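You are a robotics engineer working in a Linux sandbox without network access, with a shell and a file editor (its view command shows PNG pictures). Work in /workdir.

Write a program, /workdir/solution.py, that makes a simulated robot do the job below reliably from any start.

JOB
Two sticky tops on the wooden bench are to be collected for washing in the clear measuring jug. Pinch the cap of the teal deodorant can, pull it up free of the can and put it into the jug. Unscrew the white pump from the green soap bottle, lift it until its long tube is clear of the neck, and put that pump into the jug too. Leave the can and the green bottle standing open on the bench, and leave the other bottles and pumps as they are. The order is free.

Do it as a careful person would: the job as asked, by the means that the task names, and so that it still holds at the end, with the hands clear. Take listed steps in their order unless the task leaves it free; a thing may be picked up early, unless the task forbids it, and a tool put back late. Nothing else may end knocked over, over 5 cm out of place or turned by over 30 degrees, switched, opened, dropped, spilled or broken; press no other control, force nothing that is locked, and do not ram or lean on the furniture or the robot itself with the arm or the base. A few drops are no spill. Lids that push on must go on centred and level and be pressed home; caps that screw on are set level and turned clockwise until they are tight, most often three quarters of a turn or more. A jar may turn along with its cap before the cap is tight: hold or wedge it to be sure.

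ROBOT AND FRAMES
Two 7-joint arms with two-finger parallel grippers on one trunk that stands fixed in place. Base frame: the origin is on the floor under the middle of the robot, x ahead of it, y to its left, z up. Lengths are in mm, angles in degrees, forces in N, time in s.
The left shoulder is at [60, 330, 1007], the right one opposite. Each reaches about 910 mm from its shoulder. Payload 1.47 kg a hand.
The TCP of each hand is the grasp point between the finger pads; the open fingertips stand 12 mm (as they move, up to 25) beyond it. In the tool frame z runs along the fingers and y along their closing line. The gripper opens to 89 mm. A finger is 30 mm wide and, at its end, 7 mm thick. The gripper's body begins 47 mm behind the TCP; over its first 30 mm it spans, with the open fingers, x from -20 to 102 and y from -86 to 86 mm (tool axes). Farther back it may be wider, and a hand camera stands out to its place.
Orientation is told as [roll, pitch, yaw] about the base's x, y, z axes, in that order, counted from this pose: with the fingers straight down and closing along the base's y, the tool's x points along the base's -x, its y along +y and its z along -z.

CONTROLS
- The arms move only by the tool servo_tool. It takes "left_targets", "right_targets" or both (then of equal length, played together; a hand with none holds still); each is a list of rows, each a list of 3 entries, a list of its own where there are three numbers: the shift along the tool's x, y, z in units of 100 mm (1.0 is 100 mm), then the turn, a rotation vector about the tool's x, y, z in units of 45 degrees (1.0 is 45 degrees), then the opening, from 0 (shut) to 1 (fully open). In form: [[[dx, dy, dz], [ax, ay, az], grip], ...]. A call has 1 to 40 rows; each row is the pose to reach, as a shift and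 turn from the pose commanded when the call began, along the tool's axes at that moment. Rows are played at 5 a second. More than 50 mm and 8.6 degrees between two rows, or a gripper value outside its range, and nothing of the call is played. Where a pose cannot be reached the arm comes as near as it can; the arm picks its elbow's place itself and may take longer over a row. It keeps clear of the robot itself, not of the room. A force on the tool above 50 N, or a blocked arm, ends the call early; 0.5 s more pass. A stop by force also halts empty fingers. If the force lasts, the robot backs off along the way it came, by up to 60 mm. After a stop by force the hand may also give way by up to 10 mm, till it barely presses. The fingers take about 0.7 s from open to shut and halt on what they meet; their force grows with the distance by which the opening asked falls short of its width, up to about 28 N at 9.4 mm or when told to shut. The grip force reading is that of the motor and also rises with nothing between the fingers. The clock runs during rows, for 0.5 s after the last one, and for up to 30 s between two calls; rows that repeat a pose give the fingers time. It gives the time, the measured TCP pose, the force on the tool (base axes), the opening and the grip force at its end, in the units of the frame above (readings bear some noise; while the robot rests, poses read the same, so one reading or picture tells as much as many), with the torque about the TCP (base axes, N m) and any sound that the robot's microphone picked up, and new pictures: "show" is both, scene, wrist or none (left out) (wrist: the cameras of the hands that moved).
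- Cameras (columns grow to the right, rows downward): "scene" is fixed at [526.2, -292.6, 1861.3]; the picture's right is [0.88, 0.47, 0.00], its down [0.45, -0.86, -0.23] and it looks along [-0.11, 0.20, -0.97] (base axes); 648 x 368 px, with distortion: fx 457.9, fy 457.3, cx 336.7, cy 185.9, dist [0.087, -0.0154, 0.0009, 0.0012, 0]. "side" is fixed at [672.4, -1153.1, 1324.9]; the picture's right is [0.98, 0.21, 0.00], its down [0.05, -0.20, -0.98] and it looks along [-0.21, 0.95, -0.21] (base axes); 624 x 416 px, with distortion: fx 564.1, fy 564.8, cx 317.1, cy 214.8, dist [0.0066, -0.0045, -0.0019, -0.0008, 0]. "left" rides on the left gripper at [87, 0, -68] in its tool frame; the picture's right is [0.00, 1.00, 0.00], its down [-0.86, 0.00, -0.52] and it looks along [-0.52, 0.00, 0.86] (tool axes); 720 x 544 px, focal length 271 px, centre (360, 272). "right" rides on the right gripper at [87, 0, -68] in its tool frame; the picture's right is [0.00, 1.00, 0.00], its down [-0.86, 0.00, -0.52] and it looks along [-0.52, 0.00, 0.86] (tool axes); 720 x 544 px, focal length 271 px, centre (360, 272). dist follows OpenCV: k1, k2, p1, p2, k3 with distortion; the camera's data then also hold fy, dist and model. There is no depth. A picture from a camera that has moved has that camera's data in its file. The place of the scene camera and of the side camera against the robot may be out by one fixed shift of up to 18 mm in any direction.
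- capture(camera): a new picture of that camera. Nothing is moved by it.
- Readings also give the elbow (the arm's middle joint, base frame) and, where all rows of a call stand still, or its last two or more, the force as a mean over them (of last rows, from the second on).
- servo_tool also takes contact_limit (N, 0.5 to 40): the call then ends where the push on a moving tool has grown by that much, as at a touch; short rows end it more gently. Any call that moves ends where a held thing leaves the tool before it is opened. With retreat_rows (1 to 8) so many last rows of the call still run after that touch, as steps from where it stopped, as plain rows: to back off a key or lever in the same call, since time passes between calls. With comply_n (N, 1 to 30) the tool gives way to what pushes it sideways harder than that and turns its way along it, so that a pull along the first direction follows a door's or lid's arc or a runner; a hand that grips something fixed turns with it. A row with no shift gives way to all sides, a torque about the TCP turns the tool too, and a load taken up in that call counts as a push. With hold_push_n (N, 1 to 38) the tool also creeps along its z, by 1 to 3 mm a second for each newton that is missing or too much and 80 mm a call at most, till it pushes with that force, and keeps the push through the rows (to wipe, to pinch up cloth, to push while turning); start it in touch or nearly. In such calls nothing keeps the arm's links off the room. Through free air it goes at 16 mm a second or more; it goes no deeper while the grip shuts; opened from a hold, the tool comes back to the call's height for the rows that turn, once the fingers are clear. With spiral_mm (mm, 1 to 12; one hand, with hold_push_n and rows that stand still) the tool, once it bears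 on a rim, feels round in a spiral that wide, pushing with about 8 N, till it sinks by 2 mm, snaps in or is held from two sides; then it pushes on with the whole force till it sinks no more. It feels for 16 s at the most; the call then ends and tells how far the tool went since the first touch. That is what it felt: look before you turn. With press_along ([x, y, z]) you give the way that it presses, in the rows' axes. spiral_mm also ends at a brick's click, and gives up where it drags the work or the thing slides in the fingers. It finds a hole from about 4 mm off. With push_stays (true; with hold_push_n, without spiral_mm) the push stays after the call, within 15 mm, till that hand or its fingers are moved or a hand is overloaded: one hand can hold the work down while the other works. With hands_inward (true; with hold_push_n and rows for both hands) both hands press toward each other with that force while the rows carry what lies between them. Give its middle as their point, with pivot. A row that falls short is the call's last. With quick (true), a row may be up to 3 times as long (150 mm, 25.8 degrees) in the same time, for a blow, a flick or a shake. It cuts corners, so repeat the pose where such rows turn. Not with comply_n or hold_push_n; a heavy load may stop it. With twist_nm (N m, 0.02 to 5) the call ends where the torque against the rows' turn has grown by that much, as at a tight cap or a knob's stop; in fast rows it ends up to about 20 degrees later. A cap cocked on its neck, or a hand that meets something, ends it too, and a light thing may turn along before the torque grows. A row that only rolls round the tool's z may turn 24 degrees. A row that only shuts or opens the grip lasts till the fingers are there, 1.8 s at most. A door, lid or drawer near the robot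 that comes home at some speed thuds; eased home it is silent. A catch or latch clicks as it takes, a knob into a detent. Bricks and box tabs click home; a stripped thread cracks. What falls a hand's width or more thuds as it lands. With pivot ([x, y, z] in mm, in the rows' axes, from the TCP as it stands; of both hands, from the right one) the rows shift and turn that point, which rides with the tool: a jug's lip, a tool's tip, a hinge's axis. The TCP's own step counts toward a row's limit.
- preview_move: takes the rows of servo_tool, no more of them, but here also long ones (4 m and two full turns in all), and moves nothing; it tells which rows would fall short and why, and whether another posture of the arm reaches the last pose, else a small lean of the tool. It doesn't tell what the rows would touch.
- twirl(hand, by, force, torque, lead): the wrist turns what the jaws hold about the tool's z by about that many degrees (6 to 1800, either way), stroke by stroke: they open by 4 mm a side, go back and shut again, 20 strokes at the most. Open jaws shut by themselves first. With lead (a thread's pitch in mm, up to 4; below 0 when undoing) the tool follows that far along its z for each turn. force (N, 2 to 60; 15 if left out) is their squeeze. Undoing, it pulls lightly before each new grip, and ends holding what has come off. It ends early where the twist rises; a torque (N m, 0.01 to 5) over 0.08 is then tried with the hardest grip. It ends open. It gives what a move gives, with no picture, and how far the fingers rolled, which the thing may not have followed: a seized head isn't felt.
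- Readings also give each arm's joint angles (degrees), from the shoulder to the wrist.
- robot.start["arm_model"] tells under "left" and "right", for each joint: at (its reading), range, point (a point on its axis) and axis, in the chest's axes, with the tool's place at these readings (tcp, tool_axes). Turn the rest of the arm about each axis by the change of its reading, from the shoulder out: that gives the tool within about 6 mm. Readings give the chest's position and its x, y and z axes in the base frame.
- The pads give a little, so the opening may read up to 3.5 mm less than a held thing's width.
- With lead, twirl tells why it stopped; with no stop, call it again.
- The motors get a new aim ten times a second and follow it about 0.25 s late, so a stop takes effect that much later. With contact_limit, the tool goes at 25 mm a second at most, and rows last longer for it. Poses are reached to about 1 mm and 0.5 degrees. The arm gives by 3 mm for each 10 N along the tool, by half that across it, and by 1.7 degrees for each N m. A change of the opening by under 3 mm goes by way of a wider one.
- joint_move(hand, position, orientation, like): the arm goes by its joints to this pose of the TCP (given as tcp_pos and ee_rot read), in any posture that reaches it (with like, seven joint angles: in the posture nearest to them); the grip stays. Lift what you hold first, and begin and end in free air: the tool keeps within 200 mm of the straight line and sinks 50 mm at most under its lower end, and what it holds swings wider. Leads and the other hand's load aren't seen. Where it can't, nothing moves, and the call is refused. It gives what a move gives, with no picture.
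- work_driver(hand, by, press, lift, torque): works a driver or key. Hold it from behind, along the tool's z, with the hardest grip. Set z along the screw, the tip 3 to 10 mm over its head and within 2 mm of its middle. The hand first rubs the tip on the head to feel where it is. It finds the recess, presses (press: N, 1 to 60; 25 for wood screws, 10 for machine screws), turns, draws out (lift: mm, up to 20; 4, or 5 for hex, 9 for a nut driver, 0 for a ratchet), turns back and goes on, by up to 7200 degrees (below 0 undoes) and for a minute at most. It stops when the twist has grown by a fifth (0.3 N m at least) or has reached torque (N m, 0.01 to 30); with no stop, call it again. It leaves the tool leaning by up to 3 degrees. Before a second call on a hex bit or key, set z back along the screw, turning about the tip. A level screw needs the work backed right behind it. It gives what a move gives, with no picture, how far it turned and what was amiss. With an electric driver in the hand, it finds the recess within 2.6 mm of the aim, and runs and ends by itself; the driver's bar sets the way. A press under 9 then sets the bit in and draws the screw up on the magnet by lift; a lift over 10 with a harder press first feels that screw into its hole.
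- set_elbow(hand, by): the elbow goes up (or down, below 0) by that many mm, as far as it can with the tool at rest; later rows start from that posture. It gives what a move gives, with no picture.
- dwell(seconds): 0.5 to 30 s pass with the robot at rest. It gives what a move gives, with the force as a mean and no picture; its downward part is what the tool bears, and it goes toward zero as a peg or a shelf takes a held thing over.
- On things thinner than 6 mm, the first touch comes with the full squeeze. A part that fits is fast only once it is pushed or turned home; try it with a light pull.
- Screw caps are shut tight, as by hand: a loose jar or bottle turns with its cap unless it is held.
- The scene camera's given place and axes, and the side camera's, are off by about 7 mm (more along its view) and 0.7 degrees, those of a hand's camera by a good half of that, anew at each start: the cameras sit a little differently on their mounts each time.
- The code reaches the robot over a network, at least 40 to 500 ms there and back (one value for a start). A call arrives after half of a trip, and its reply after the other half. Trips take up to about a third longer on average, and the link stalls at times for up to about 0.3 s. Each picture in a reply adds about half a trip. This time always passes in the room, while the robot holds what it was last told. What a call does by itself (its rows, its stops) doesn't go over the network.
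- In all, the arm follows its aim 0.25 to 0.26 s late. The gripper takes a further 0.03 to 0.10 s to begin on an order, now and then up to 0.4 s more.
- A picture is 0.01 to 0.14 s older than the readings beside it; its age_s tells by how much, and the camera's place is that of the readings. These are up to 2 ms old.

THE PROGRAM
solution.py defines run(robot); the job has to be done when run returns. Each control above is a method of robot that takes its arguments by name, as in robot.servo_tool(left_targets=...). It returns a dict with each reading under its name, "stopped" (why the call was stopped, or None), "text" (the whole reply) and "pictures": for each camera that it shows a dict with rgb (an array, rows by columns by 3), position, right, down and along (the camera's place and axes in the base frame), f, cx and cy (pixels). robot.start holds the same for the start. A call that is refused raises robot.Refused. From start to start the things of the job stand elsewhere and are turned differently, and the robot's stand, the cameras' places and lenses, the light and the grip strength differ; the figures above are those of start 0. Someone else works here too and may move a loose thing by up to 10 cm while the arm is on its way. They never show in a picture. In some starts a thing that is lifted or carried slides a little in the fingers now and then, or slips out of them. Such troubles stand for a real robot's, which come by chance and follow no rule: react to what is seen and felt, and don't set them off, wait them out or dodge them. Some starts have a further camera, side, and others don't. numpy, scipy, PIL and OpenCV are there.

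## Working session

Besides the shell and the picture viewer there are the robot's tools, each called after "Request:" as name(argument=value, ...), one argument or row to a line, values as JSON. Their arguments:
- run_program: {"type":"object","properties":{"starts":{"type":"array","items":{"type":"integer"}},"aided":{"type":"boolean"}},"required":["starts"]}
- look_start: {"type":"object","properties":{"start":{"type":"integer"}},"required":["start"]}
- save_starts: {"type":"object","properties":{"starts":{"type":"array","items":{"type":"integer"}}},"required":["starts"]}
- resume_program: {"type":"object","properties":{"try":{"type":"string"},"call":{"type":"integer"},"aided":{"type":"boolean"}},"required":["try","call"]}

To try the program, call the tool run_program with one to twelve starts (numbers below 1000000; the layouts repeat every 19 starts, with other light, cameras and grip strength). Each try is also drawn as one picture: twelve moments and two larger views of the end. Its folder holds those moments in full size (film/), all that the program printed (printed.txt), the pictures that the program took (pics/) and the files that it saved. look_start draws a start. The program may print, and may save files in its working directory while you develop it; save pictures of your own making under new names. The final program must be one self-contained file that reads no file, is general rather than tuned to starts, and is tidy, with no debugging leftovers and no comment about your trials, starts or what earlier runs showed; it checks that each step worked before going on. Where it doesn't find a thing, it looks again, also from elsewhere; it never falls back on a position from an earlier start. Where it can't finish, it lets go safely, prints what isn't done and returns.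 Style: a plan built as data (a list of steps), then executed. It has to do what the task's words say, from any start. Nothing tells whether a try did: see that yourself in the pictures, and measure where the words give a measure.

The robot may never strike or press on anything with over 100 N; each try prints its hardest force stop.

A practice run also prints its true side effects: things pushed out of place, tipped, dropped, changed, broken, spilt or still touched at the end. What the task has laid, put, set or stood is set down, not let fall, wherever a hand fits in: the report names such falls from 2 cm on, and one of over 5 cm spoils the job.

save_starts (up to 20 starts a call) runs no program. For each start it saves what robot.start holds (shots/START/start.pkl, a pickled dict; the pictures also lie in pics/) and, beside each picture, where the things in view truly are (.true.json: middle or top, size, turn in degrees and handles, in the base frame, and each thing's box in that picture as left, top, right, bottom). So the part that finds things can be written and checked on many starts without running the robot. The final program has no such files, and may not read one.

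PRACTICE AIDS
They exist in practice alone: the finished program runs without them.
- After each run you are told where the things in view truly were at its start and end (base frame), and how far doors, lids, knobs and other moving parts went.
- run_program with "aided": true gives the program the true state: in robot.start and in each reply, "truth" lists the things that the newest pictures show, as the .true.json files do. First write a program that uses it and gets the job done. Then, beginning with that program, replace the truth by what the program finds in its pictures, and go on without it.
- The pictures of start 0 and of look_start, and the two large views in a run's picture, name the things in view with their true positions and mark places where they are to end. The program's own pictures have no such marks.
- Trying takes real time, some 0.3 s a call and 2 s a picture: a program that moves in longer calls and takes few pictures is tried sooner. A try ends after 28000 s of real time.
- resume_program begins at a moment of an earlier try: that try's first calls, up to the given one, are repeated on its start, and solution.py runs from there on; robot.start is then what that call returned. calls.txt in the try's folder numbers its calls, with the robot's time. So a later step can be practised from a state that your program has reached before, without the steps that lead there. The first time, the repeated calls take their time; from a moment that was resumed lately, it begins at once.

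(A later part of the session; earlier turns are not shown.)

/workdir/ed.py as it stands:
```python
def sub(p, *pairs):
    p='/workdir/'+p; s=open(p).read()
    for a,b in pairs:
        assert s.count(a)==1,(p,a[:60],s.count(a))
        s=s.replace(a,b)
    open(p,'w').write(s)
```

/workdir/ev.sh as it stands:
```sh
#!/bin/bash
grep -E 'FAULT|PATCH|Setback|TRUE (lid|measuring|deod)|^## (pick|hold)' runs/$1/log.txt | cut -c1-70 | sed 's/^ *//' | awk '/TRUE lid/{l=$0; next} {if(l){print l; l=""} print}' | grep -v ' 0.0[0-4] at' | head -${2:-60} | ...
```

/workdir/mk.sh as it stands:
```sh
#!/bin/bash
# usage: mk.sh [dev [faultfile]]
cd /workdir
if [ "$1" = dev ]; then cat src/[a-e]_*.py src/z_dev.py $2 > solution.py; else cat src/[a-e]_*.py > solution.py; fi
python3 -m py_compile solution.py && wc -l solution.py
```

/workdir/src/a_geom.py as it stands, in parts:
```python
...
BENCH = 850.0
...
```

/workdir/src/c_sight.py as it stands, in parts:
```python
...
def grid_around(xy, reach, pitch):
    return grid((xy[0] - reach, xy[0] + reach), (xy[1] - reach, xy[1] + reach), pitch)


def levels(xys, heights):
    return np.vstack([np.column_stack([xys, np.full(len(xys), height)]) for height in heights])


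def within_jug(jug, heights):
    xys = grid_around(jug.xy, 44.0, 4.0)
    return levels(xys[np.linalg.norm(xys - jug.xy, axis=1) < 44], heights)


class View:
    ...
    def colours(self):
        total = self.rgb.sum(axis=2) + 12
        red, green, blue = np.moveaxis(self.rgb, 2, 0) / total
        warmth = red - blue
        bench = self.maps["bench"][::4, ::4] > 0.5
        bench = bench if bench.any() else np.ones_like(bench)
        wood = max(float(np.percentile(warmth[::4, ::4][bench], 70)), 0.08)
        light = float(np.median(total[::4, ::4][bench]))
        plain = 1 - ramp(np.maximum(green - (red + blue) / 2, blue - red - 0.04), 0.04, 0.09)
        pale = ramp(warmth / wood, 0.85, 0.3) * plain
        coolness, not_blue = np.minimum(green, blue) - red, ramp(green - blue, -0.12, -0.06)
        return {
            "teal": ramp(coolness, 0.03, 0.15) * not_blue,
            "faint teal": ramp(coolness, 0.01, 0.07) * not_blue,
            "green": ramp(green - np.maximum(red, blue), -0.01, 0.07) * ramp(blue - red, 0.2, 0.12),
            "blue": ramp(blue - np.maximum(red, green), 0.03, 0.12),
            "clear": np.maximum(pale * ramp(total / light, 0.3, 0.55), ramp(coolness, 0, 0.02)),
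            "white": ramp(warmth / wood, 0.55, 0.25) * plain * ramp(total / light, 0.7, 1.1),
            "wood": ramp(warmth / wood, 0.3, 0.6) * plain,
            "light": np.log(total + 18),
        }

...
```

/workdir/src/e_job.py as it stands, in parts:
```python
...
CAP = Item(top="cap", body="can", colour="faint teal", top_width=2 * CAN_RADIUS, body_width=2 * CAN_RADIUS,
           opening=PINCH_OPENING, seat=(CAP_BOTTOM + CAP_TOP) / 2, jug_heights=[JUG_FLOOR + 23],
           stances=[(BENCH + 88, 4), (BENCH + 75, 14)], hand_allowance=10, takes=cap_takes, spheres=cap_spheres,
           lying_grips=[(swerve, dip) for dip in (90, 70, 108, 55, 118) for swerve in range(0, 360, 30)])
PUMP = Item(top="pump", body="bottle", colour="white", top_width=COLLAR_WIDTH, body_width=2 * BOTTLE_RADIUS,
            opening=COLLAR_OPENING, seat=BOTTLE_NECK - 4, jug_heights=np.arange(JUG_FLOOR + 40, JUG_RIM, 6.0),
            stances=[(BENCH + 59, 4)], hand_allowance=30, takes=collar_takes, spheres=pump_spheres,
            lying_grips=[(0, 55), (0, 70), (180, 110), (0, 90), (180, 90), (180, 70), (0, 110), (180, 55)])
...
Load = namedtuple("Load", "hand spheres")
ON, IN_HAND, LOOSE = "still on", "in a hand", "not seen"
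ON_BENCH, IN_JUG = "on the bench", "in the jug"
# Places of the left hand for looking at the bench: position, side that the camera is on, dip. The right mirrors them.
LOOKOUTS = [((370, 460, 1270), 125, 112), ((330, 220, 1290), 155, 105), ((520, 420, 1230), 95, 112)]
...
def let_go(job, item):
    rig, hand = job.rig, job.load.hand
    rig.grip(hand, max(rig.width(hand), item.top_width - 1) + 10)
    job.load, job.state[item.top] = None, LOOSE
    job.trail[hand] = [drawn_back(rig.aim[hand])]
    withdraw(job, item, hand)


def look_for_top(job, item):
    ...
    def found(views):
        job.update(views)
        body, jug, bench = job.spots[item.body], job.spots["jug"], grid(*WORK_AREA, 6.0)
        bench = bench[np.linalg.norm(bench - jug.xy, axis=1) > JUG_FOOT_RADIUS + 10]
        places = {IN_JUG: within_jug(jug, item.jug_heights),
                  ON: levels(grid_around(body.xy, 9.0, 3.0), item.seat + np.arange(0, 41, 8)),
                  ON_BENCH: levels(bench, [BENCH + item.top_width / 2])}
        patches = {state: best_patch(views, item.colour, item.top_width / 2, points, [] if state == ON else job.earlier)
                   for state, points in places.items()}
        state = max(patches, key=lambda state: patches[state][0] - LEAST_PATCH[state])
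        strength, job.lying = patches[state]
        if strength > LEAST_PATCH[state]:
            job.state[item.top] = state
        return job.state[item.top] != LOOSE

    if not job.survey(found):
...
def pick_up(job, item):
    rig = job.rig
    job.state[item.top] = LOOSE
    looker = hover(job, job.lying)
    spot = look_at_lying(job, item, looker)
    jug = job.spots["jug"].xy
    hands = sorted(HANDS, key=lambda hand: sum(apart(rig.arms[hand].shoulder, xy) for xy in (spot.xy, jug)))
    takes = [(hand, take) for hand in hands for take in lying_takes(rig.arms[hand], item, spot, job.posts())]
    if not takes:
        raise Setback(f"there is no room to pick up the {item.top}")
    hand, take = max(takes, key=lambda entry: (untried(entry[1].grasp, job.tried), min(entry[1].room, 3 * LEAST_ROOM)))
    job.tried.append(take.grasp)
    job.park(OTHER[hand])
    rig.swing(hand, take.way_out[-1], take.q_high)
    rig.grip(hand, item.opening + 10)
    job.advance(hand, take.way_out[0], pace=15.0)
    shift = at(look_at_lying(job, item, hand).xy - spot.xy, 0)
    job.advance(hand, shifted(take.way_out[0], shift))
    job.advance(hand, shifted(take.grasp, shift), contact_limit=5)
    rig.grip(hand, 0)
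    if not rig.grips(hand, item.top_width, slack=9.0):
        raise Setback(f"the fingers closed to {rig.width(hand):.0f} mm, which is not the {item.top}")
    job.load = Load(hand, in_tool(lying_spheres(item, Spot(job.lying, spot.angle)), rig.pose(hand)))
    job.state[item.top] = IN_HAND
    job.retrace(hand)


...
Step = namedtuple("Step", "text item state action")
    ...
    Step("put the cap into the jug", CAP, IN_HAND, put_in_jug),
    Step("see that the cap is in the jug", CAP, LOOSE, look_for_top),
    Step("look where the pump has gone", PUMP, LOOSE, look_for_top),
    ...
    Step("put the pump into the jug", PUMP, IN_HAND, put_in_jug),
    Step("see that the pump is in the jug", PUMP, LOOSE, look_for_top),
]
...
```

Request:
run_program(
  starts=[209,210,211,212,213,214,215,216,217,218,219,220],
)

```text
start 209: the program ran to its end; ended at 247 s after 135 calls; force stops 0; side effects: none; picture: runs/014_start209/film.png
truly, at the start (base frame, mm): deodorant can middle [655.0, -259.0, 927.0], turned 15.0 degrees; lid middle [655.0, -259.0, 994.0], turned 15.0 degrees; measuring jug middle [412.0, -52.0, 922.0], turned 72.0 degrees; soap bottle middle [500.0, 130.0, 906.0], turned 90.0 degrees; soap pump middle [500.0, 130.0, 915.0], turned 90.0 degrees; soap pump head middle [500.0, 137.0, 990.0], slid to -0.0 (shut 0.0, open 12.0); soap bottle middle [670.0, 30.0, 906.0], turned -90.0 degrees
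truly, at the end (base frame, mm): deodorant can middle [655.0, -258.0, 927.0], turned 15.0 degrees; lid middle [414.0, -84.0, 878.0], turned 45.0 degrees; measuring jug middle [412.0, -52.0, 922.0], turned 73.0 degrees; soap bottle middle [500.0, 133.0, 906.0], turned 93.0 degrees; soap pump middle [408.0, -59.0, 901.0], turned 91.0 degrees
truly, parts that move: soap pump head slides from 0 (shut) to 12 (open) mm: -0 at the start, -0 to -0 on the way, -0 at the end; pump sleeve turns from 0 (shut) to 360 (open) degrees: -0 at the start, -0 to -0 on the way, 0 at the end; pump sleeve turns from 0 (shut) to 360 (open) degrees: 0 at the start, 0 to 0 on the way, 0 at the end; pump sleeve turns from 0 (shut) to 360 (open) degrees: -0 at the start, -0 to -0 on the way, -0 at the end
Done: the cap is in the jug.
Done: the pump is in the jug.

start 210: the program ran to its end; ended at 190 s after 119 calls; force stops 0; side effects: none; picture: runs/014_start210/film.png
truly, at the start (base frame, mm): deodorant can middle [415.0, -387.0, 927.0], turned -131.0 degrees; lid middle [415.0, -387.0, 994.0], turned -131.0 degrees; measuring jug middle [558.0, -20.0, 922.0], turned 131.0 degrees; soap bottle middle [550.0, 130.0, 906.0], turned 90.0 degrees; soap pump middle [550.0, 130.0, 915.0], turned 90.0 degrees; soap pump head middle [550.0, 137.0, 990.0], slid to -0.0 (shut 0.0, open 12.0)
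truly, at the end (base frame, mm): deodorant can middle [414.0, -386.0, 927.0], turned -130.0 degrees; lid middle [556.0, -19.0, 878.0], turned -162.0 degrees; measuring jug middle [558.0, -20.0, 922.0], turned 131.0 degrees; soap bottle middle [550.0, 130.0, 906.0], turned 89.0 degrees; soap pump middle [578.0, -37.0, 897.0], turned -91.0 degrees
truly, parts that move: soap pump head slides from 0 (shut) to 12 (open) mm: -0 at the start, -0 to -0 on the way, -0 at the end; top drawer chest drawer slides from 0 (shut) to 575 (open) mm: 0 at the start, 0 to 0 on the way, 0 at the end; pump sleeve turns from 0 (shut) to 360 (open) degrees: 0 at the start, 0 to 0 on the way, 0 at the end; cleaning cupboard drawer slides from 0 (shut) to 575 (open) mm: 0 at the start, 0 to 0 on the way, 0 at the end
Done: the cap is in the jug.
Done: the pump is in the jug.

start 211: the program ran to its end; ended at 210 s after 128 calls; force stops 0; side effects: none; picture: runs/014_start211/film.png
truly, at the start (base frame, mm): deodorant can middle [355.0, -203.0, 927.0], turned 7.0 degrees; lid middle [355.0, -203.0, 994.0], turned 7.0 degrees; measuring jug middle [457.0, -67.0, 922.0], turned -98.0 degrees; soap bottle middle [500.0, 230.0, 906.0], turned 90.0 degrees; soap pump middle [500.0, 230.0, 915.0], turned 90.0 degrees; soap pump head middle [500.0, 237.0, 990.0], slid to -0.0 (shut 0.0, open 12.0); soap bottle middle [670.0, 130.0, 906.0], turned -90.0 degrees
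truly, at the end (base frame, mm): deodorant can middle [356.0, -203.0, 927.0], turned 7.0 degrees; lid middle [459.0, -30.0, 875.0], turned -3.0 degrees; measuring jug middle [457.0, -67.0, 922.0], turned -98.0 degrees; soap bottle middle [501.0, 228.0, 906.0], turned 89.0 degrees; soap pump middle [459.0, -72.0, 905.0], turned 77.0 degrees; bottle cap middle [760.0, 410.0, 1048.0], turned -100.0 degrees
truly, parts that move: soap pump head slides from 0 (shut) to 12 (open) mm: -0 at the start, -0 to -0 on the way, -0 at the end; cleaning cupboard drawer slides from 0 (shut) to 575 (open) mm: 0 at the start, 0 to 0 on the way, 0 at the end; pump sleeve turns from 0 (shut) to 360 (open) degrees: -0 at the start, -0 to -0 on the way, 0 at the end; pump sleeve turns from 0 (shut) to 360 (open) degrees: 0 at the start, 0 to 0 on the way, 0 at the end; pump sleeve turns from 0 (shut) to 360 (open) degrees: -0 at the start, -0 to -0 on the way, -0 at the end
Done: the cap is in the jug.
Done: the pump is in the jug.

start 212: the program ran to its end; ended at 198 s after 116 calls; force stops 0; side effects: none; picture: runs/014_start212/film.png
truly, at the start (base frame, mm): deodorant can middle [696.0, -231.0, 927.0], turned -125.0 degrees; lid middle [696.0, -231.0, 994.0], turned -125.0 degrees; measuring jug middle [502.0, 32.0, 922.0], turned 64.0 degrees; soap bottle middle [500.0, 180.0, 906.0], turned 90.0 degrees; soap pump middle [500.0, 180.0, 915.0], turned 90.0 degrees; soap pump head middle [500.0, 187.0, 990.0], slid to -0.0 (shut 0.0, open 12.0); soap bottle middle [670.0, 80.0, 906.0], turned -90.0 degrees
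truly, at the end (base frame, mm): deodorant can middle [696.0, -231.0, 927.0], turned -125.0 degrees; lid middle [513.0, 25.0, 878.0], turned -150.0 degrees; measuring jug middle [502.0, 32.0, 922.0], turned 64.0 degrees; soap bottle middle [500.0, 178.0, 906.0], turned 89.0 degrees; soap pump middle [494.0, 12.0, 897.0], turned -90.0 degrees
truly, parts that move: soap pump head slides from 0 (shut) to 12 (open) mm: -0 at the start, -0 to -0 on the way, -0 at the end; pump sleeve turns from 0 (shut) to 360 (open) degrees: -0 at the start, -0 to -0 on the way, 0 at the end
Done: the cap is in the jug.
Done: the pump is in the jug.

start 213: the program ran to its end; ended at 236 s after 131 calls; force stops 0; side effects: none; picture: runs/014_start213/film.png
truly, at the start (base frame, mm): deodorant can middle [575.0, -356.0, 927.0], turned 56.0 degrees; lid middle [575.0, -356.0, 994.0], turned 56.0 degrees; measuring jug middle [411.0, -206.0, 922.0], turned 5.0 degrees; soap bottle middle [500.0, 180.0, 906.0], turned 90.0 degrees; soap pump middle [500.0, 180.0, 915.0], turned 90.0 degrees; soap pump head middle [500.0, 187.0, 990.0], slid to -0.0 (shut 0.0, open 12.0); soap bottle middle [670.0, 80.0, 906.0], turned -90.0 degrees
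truly, at the end (base frame, mm): deodorant can middle [574.0, -355.0, 927.0], turned 56.0 degrees; lid middle [398.0, -224.0, 878.0], turned 63.0 degrees; measuring jug middle [411.0, -206.0, 922.0], turned 5.0 degrees; soap bottle middle [500.0, 181.0, 906.0], turned 90.0 degrees; soap pump middle [401.0, -202.0, 895.0], turned -13.0 degrees; soap pump head middle [356.0, -208.0, 956.0], slid to -0.0 (shut 0.0, open 12.0)
truly, parts that move: soap pump head slides from 0 (shut) to 12 (open) mm: -0 at the start, -0 to -0 on the way, -0 at the end; second drawer chest drawer slides from 0 (shut) to 575 (open) mm: 0 at the start, 0 to 0 on the way, 0 at the end; pump sleeve turns from 0 (shut) to 360 (open) degrees: 0 at the start, 0 to 0 on the way, 0 at the end; pump sleeve turns from 0 (shut) to 360 (open) degrees: -0 at the start, -0 to -0 on the way, -0 at the end; pump sleeve turns from 0 (shut) to 360 (open) degrees: -0 at the start, -0 to -0 on the way, 0 at the end
Done: the cap is in the jug.
Done: the pump is in the jug.

start 214: the program ran to its end; ended at 212 s after 127 calls; force stops 0; side effects: none; picture: runs/014_start214/film.png
truly, at the start (base frame, mm): deodorant can middle [528.0, -364.0, 927.0], turned -40.0 degrees; lid middle [528.0, -364.0, 994.0], turned -40.0 degrees; measuring jug middle [527.0, -129.0, 922.0], turned 22.0 degrees; soap bottle middle [500.0, 230.0, 906.0], turned 90.0 degrees; soap pump middle [500.0, 230.0, 915.0], turned 90.0 degrees; soap pump head middle [500.0, 237.0, 990.0], slid to -0.0 (shut 0.0, open 12.0); soap bottle middle [670.0, 130.0, 906.0], turned -90.0 degrees; soap pump middle [692.0, 9.0, 866.0], turned -30.0 degrees
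truly, at the end (base frame, mm): deodorant can middle [527.0, -364.0, 927.0], turned -40.0 degrees; lid middle [514.0, -123.0, 875.0], turned -60.0 degrees; measuring jug middle [527.0, -129.0, 922.0], turned 22.0 degrees; soap bottle middle [500.0, 231.0, 906.0], turned 90.0 degrees; soap pump middle [513.0, -156.0, 907.0], turned 89.0 degrees; bottle cap middle [760.0, 410.0, 1048.0], turned -100.0 degrees
truly, parts that move: soap pump head slides from 0 (shut) to 12 (open) mm: -0 at the start, -0 to -0 on the way, -0 at the end; second drawer chest drawer slides from 0 (shut) to 575 (open) mm: 0 at the start, 0 to 0 on the way, 0 at the end; pump sleeve turns from 0 (shut) to 360 (open) degrees: -0 at the start, -0 to -0 on the way, 0 at the end; pump sleeve turns from 0 (shut) to 360 (open) degrees: 0 at the start, 0 to 0 on the way, 0 at the end; pump sleeve turns from 0 (shut) to 360 (open) degrees: -0 at the start, -0 to -0 on the way, -0 at the end; pump sleeve turns from 0 (shut) to 360 (open) degrees: 0 at the start, 0 to 0 on the way, 0 at the end; pump sleeve turns from 0 (shut) to 360 (open) degrees: 0 at the start, 0 to 0 on the way, 0 at the end; pump sleeve turns from 0 (shut) to 360 (open) degrees: 0 at the start, 0 to 0 on the way, 0 at the end
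Done: the cap is in the jug.
Done: the pump is in the jug.

start 215: the program ran to its end; ended at 224 s after 141 calls; force stops 0; side effects: none; picture: runs/014_start215/film.png
truly, at the start (base frame, mm): deodorant can middle [510.0, -109.0, 927.0], turned 72.0 degrees; lid middle [510.0, -109.0, 994.0], turned 72.0 degrees; measuring jug middle [443.0, 51.0, 922.0], turned 93.0 degrees; soap bottle middle [550.0, 180.0, 906.0], turned 90.0 degrees; soap pump middle [550.0, 180.0, 915.0], turned 90.0 degrees; soap pump head middle [550.0, 187.0, 990.0], slid to -0.0 (shut 0.0, open 12.0)
truly, at the end (base frame, mm): deodorant can middle [509.0, -109.0, 927.0], turned 72.0 degrees; lid middle [428.0, 52.0, 875.0], turned 92.0 degrees; measuring jug middle [443.0, 51.0, 922.0], turned 93.0 degrees; soap bottle middle [564.0, 193.0, 906.0], turned 90.0 degrees; soap pump middle [447.0, 29.0, 897.0], turned -90.0 degrees
truly, parts that move: soap pump head slides from 0 (shut) to 12 (open) mm: -0 at the start, -0 to -0 on the way, -0 at the end; top drawer chest drawer slides from 0 (shut) to 575 (open) mm: 0 at the start, 0 to 0 on the way, 0 at the end; pump sleeve turns from 0 (shut) to 360 (open) degrees: 0 at the start, 0 to 0 on the way, 0 at the end; cleaning cupboard drawer slides from 0 (shut) to 575 (open) mm: 0 at the start, 0 to 0 on the way, 0 at the end
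Done: the cap is in the jug.
Done: the pump is in the jug.

start 216: the program ran to its end; ended at 217 s after 125 calls; force stops 0; side effects: none; picture: runs/014_start216/film.png
truly, at the start (base frame, mm): deodorant can middle [390.0, -227.0, 927.0], turned 27.0 degrees; lid middle [390.0, -227.0, 994.0], turned 27.0 degrees; measuring jug middle [430.0, -87.0, 922.0], turned 160.0 degrees; soap bottle middle [500.0, 130.0, 906.0], turned 90.0 degrees; soap pump middle [500.0, 130.0, 915.0], turned 90.0 degrees; soap pump head middle [500.0, 137.0, 990.0], slid to -0.0 (shut 0.0, open 12.0)
truly, at the end (base frame, mm): deodorant can middle [389.0, -226.0, 927.0], turned 27.0 degrees; lid middle [446.0, -72.0, 875.0], turned 10.0 degrees; measuring jug middle [430.0, -87.0, 922.0], turned 160.0 degrees; soap bottle middle [499.0, 130.0, 906.0], turned 90.0 degrees; soap pump middle [445.0, -114.0, 907.0], turned 84.0 degrees
truly, parts that move: soap pump head slides from 0 (shut) to 12 (open) mm: -0 at the start, -0 to -0 on the way, -0 at the end; pump sleeve turns from 0 (shut) to 360 (open) degrees: 0 at the start, 0 to 0 on the way, 0 at the end; pump sleeve turns from 0 (shut) to 360 (open) degrees: -0 at the start, -0 to -0 on the way, -0 at the end; pump sleeve turns from 0 (shut) to 360 (open) degrees: 0 at the start, 0 to 0 on the way, 0 at the end; pump sleeve turns from 0 (shut) to 360 (open) degrees: 0 at the start, 0 to 0 on the way, -0 at the end; pump sleeve turns from 0 (shut) to 360 (open) degrees: -0 at the start, -0 to -0 on the way, -0 at the end; pump sleeve turns from 0 (shut) to 360 (open) degrees: -0 at the start, -0 to -0 on the way, 0 at the end; pump sleeve turns from 0 (shut) to 360 (open) degrees: 0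 at the start, 0 to 0 on the way, 0 at the end
Done: the cap is in the jug.
Done: the pump is in the jug.

start 217: the program ran to its end; ended at 261 s after 136 calls; force stops 0; side effects: none; picture: runs/014_start217/film.png
truly, at the start (base frame, mm): deodorant can middle [721.0, -203.0, 927.0], turned 84.0 degrees; lid middle [721.0, -203.0, 994.0], turned 84.0 degrees; measuring jug middle [546.0, -143.0, 922.0], turned 93.0 degrees; soap bottle middle [500.0, 180.0, 906.0], turned 90.0 degrees; soap pump middle [500.0, 180.0, 915.0], turned 90.0 degrees; soap pump head middle [500.0, 187.0, 990.0], slid to -0.0 (shut 0.0, open 12.0)
truly, at the end (base frame, mm): deodorant can middle [720.0, -202.0, 927.0], turned 85.0 degrees; lid middle [544.0, -142.0, 875.0], turned 57.0 degrees; measuring jug middle [546.0, -143.0, 922.0], turned 93.0 degrees; soap bottle middle [502.0, 179.0, 906.0], turned 89.0 degrees; soap pump middle [546.0, -166.0, 899.0], turned -42.0 degrees
truly, parts that move: soap pump head slides from 0 (shut) to 12 (open) mm: -0 at the start, -0 to -0 on the way, -0 at the end; cleaning cupboard drawer slides from 0 (shut) to 575 (open) mm: 0 at the start, 0 to 0 on the way, 0 at the end; pump sleeve turns from 0 (shut) to 360 (open) degrees: -0 at the start, -0 to -0 on the way, 0 at the end
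Done: the cap is in the jug.
Done: the pump is in the jug.

start 218: the program ran to its end; ended at 231 s after 126 calls; force stops 0; side effects: none; picture: runs/014_start218/film.png
truly, at the start (base frame, mm): deodorant can middle [522.0, -141.0, 927.0], turned -136.0 degrees; lid middle [522.0, -141.0, 994.0], turned -136.0 degrees; measuring jug middle [387.0, -136.0, 922.0], turned 93.0 degrees; soap bottle middle [500.0, 180.0, 906.0], turned 90.0 degrees; soap pump middle [500.0, 180.0, 915.0], turned 90.0 degrees; soap pump head middle [500.0, 187.0, 990.0], slid to -0.0 (shut 0.0, open 12.0)
truly, at the end (base frame, mm): deodorant can middle [521.0, -141.0, 927.0], turned -136.0 degrees; lid middle [374.0, -135.0, 875.0], turned -136.0 degrees; measuring jug middle [387.0, -136.0, 922.0], turned 93.0 degrees; soap bottle middle [501.0, 179.0, 906.0], turned 89.0 degrees; soap pump middle [388.0, -174.0, 907.0], turned 80.0 degrees; soap pump head middle [387.0, -132.0, 970.0], slid to -0.0 (shut 0.0, open 12.0)
truly, parts that move: soap pump head slides from 0 (shut) to 12 (open) mm: -0 at the start, -0 to -0 on the way, -0 at the end; pump sleeve turns from 0 (shut) to 360 (open) degrees: 0 at the start, 0 to 0 on the way, 0 at the end; pump sleeve turns from 0 (shut) to 360 (open) degrees: 0 at the start, 0 to 0 on the way, 0 at the end; pump sleeve turns from 0 (shut) to 360 (open) degrees: -0 at the start, -0 to -0 on the way, -0 at the end; cleaning cupboard drawer slides from 0 (shut) to 575 (open) mm: 0 at the start, 0 to 0 on the way, 0 at the end; pump sleeve turns from 0 (shut) to 360 (open) degrees: 0 at the start, 0 to 0 on the way, 0 at the end; pump sleeve turns from 0 (shut) to 360 (open) degrees: 0 at the start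, 0 to 0 on the way, 0 at the end; pump sleeve turns from 0 (shut) to 360 (open) degrees: 0 at the start, 0 to 0 on the way, 0 at the end
Done: the cap is in the jug.
Done: the pump is in the jug.

start 219: the program ran to its end; ended at 199 s after 119 calls; force stops 0; side effects: none; picture: runs/014_start219/film.png
truly, at the start (base frame, mm): deodorant can middle [484.0, -159.0, 927.0], turned -91.0 degrees; lid middle [484.0, -159.0, 994.0], turned -91.0 degrees; measuring jug middle [503.0, 26.0, 922.0], turned 7.0 degrees; soap bottle middle [500.0, 180.0, 906.0], turned 90.0 degrees; soap pump middle [500.0, 180.0, 915.0], turned 90.0 degrees; soap pump head middle [500.0, 187.0, 990.0], slid to -0.0 (shut 0.0, open 12.0)
truly, at the end (base frame, mm): deodorant can middle [483.0, -159.0, 927.0], turned -91.0 degrees; lid middle [488.0, 45.0, 875.0], turned -110.0 degrees; measuring jug middle [503.0, 26.0, 922.0], turned 7.0 degrees; soap bottle middle [500.0, 180.0, 906.0], turned 90.0 degrees; soap pump middle [490.0, 17.0, 897.0], turned -90.0 degrees
truly, parts that move: soap pump head slides from 0 (shut) to 12 (open) mm: -0 at the start, -0 to -0 on the way, -0 at the end; pump sleeve turns from 0 (shut) to 360 (open) degrees: 0 at the start, 0 to 0 on the way, 0 at the end
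Done: the cap is in the jug.
Done: the pump is in the jug.

start 220: the program ran to its end; ended at 206 s after 124 calls; force stops 0; side effects: none; picture: runs/014_start220/film.png
truly, at the start (base frame, mm): deodorant can middle [605.0, -179.0, 927.0], turned 43.0 degrees; lid middle [605.0, -179.0, 994.0], turned 43.0 degrees; measuring jug middle [457.0, 53.0, 922.0], turned -155.0 degrees; soap bottle middle [500.0, 230.0, 906.0], turned 90.0 degrees; soap pump middle [500.0, 230.0, 915.0], turned 90.0 degrees; soap pump head middle [500.0, 237.0, 990.0], slid to -0.0 (shut 0.0, open 12.0)
truly, at the end (base frame, mm): deodorant can middle [605.0, -179.0, 927.0], turned 43.0 degrees; lid middle [458.0, 76.0, 875.0], turned 57.0 degrees; measuring jug middle [457.0, 53.0, 922.0], turned -155.0 degrees; soap bottle middle [500.0, 231.0, 906.0], turned 90.0 degrees; soap pump middle [492.0, 60.0, 907.0], turned -177.0 degrees; bottle cap middle [760.0, 410.0, 1048.0], turned -100.0 degrees
truly, parts that move: soap pump head slides from 0 (shut) to 12 (open) mm: -0 at the start, -0 to -0 on the way, -0 at the end; second drawer chest drawer slides from 0 (shut) to 575 (open) mm: 0 at the start, 0 to 0 on the way, 0 at the end; pump sleeve turns from 0 (shut) to 360 (open) degrees: -0 at the start, -0 to -0 on the way, 0 at the end
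Done: the cap is in the jug.
Done: the pump is in the jug.
```

```bash
cd /workdir && for s in $(seq 209 220); do echo -n "$s: "; grep -E 'PATCH|Setback|LAST' runs/014_start$s/log.txt | sed 's/^ *//' | sed -E 's/PATCH //g; s/n29[0-9]/ON/g; s/n13[0-9]{3}/BENCH/g; s/n(37[0-9]|63[0-9]{2})/JUG/g; s/ at [-0-9,]+//; s/faint teal/t/; s/white/w/; s/LAST jug/L/' | paste -sd'|'; done; grep -c . runs/014_start209/printed.txt; tail -5 runs/014_start209/printed.txt
```

```text
209: t JUG 0.00|L -0,3|t JUG 0.66|t ON 0.00|t BENCH 0.30|t JUG 0.53|L -1,1|w JUG 0.55|w ON 0.00|w BENCH 0.31
210: t JUG 0.00|L -7,-4|t JUG 0.55|t ON 0.00|t BENCH 0.29|t JUG 0.44|L -8,-3|w JUG 0.42|w ON 0.01|w BENCH 0.22
211: t JUG 0.02|L -0,-6|t JUG 0.70|t ON 0.00|t BENCH 0.20|t JUG 0.41|L -1,-7|w JUG 0.50|w ON 0.02|w BENCH 0.25
212: t JUG 0.00|L -5,-2|t JUG 0.60|t ON 0.03|t BENCH 0.32|t JUG 0.46|L -6,-1|w JUG 0.41|w ON 0.01|w BENCH 0.25
213: t JUG 0.02|L -1,-3|t JUG 0.67|t ON 0.00|t BENCH 0.35|t JUG 0.47|L -0,-2|w JUG 0.43|w ON 0.01|w BENCH 0.25
214: t JUG 0.04|L 1,2|t JUG 0.64|t ON 0.17|t BENCH 0.17|t JUG 0.45|L 1,1|w JUG 0.51|w ON 0.03|w BENCH 0.27
215: t JUG 0.00|L 1,1|t JUG 0.56|t ON 0.00|t BENCH 0.28|t JUG 0.59|L -0,-0|w JUG 0.44|w ON 0.01|w BENCH 0.23
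216: t JUG 0.01|L 1,-3|t JUG 0.46|t ON 0.31|t BENCH 0.22|t JUG 0.47|L -1,-4|w JUG 0.54|w ON 0.01|w BENCH 0.28
217: t JUG 0.00|L 1,1|t JUG 0.38|t ON 0.00|t BENCH 0.16|t JUG 0.39|L 1,1|w JUG 0.55|w ON 0.01|w BENCH 0.31
218: t JUG 0.07|L -4,-1|t JUG 0.80|t ON 0.02|t BENCH 0.23|t JUG 0.73|L -4,3|w JUG 0.39|w ON 0.01|w BENCH 0.25
219: t JUG 0.13|L -5,-6|t JUG 0.69|t ON 0.03|t BENCH 0.16|t JUG 0.55|L -5,-7|w JUG 0.50|w ON 0.01|w BENCH 0.29
220: t JUG 0.03|L -4,0|t JUG 0.77|t ON 0.00|t BENCH 0.24|t JUG 0.72|L 1,-1|w JUG 0.45|w ON 0.00|w BENCH 0.33
2
Done: the cap is in the jug.
Done: the pump is in the jug.
```

View /workdir/runs/014_start215/film.png

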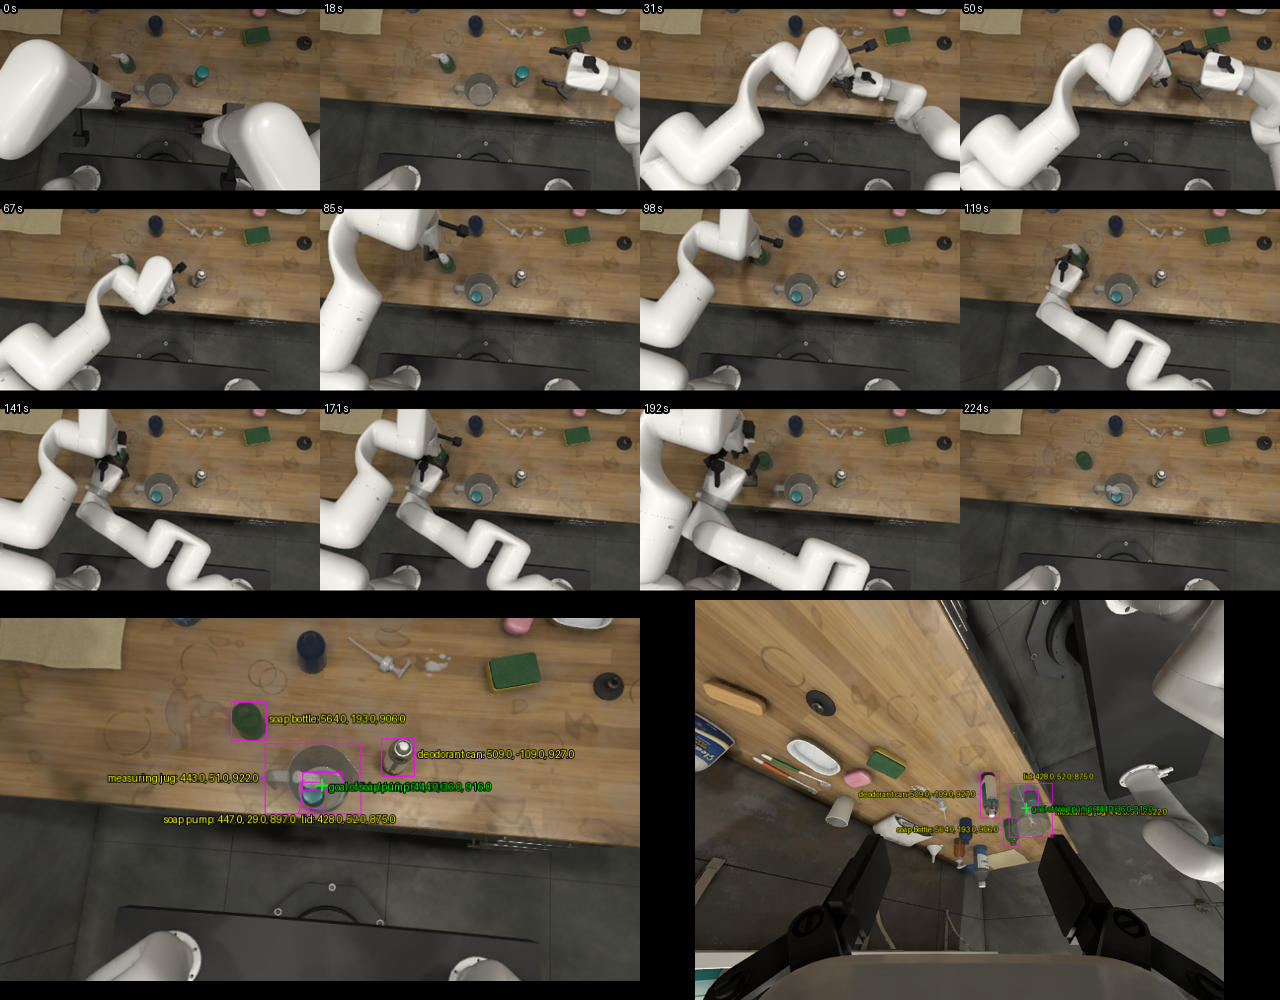

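```bash
cd /workdir && python3 - <<'E'
from ed import sub
sub('src/e_job.py',
('''ON, IN_HAND, LOOSE = "still on", "in a hand", "not seen"
ON_BENCH, IN_JUG = "on the bench", "in the jug"
''','''ON, IN_HAND, LOOSE = "still on", "in a hand", "not seen"
LET_GO, ON_BENCH, IN_JUG = "let go but not seen", "on the bench", "in the jug"
'''),
('''    job.load, job.state[item.top] = None, LOOSE
    job.trail[hand] = [drawn_back''','''    job.load, job.state[item.top] = None, LET_GO
    job.trail[hand] = [drawn_back'''),
('''        places = {IN_JUG: within_jug(jug, item.jug_heights),
                  ON: levels(grid_around(body.xy, 9.0, 3.0), item.seat + np.arange(0, 41, 8)),
                  ON_BENCH: levels(bench, [BENCH + item.top_width / 2])}
''','''        places = {IN_JUG: within_jug(jug, item.jug_heights), ON_BENCH: levels(bench, [BENCH + item.top_width / 2])}
        if job.state[item.top] != LET_GO:
            places[ON] = levels(grid_around(body.xy, 9.0, 3.0), item.seat + np.arange(0, 41, 8))
'''),
('''        return job.state[item.top] != LOOSE
''','''        return job.state[item.top] in places
'''),
('''    Step("see that the cap is in the jug", CAP, LOOSE, look_for_top),''','''    Step("see that the cap is in the jug", CAP, LET_GO, look_for_top),'''),
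('''    Step("see that the pump is in the jug", PUMP, LOOSE, look_for_top),''','''    Step("see that the pump is in the jug", PUMP, LET_GO, look_for_top),'''),
('''    job.state[item.top] = LOOSE
    looker''','''    job.state[item.top] = LET_GO
    looker'''),
)
E
grep -n "LOOSE\|LET_GO" src/e_job.py; cat faults.py; ./mk.sh dev
```

```text
19:ON, IN_HAND, LOOSE = "still on", "in a hand", "not seen"
20:LET_GO, ON_BENCH, IN_JUG = "let go but not seen", "on the bench", "in the jug"
409:    job.load, job.state[item.top] = None, LET_GO
421:        if job.state[item.top] != LET_GO:
461:    job.state[item.top] = LET_GO
531:        job.load, job.state[item.top] = None, LOOSE
547:    Step("look where the cap has gone", CAP, LOOSE, look_for_top),
556:    Step("see that the cap is in the jug", CAP, LET_GO, look_for_top),
557:    Step("look where the pump has gone", PUMP, LOOSE, look_for_top),
566:    Step("see that the pump is in the jug", PUMP, LET_GO, look_for_top),

# ---- deliberate faults for practice: the fingers are opened at a chosen moment, by the kind of test
import os as _os
def _drop(job):
    hand = job.load.hand; rig = job.rig
    _log.write("## FAULT: fingers opened\n")
    rig.grip(hand, rig.width(hand) + 25); rig.call("dwell", seconds=1.5); rig.grip(hand, 0)
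_done = set()
_carry = Job.carry
def _faulty_carry(self, *poses, **options):
    top = "cap" if len(self.load.spheres) <= 2 else "pump"
    rig, hand = self.rig, self.load.hand
    kind = int(abs(self.homes["jug"][0]) // 20) % 3 if KIND is None else KIND
    if top not in _done and self.state[top] == IN_HAND:
        if kind == 0 and self.hold:
            _done.add(top); rig.move(hand, between(rig.aim[hand], poses[0], 0.5)); _drop(self)
        elif kind in (1, 2) and not self.hold:
            _done.add(top)
            for share in (0.3, 0.15, 0.0) if kind == 1 else (0.0,):
                pose = between(rig.aim[hand], poses[0], share)
                if apart(pose.p, self.spots["jug"].xy) > 90: break
            rig.move(hand, pose); _drop(self)
    return _carry(self, *poses, **options)
Job.carry = _faulty_carry
KIND = 0
1481 solution.py
```

```bash
cd /workdir && python3 - <<'E'
from ed import sub
sub('src/e_job.py',
('''    job.state[item.top] = LET_GO
    looker''','''    job.state[item.top] = LOOSE
    looker'''))
E
./mk.sh dev
```

```text
1481 solution.py
```

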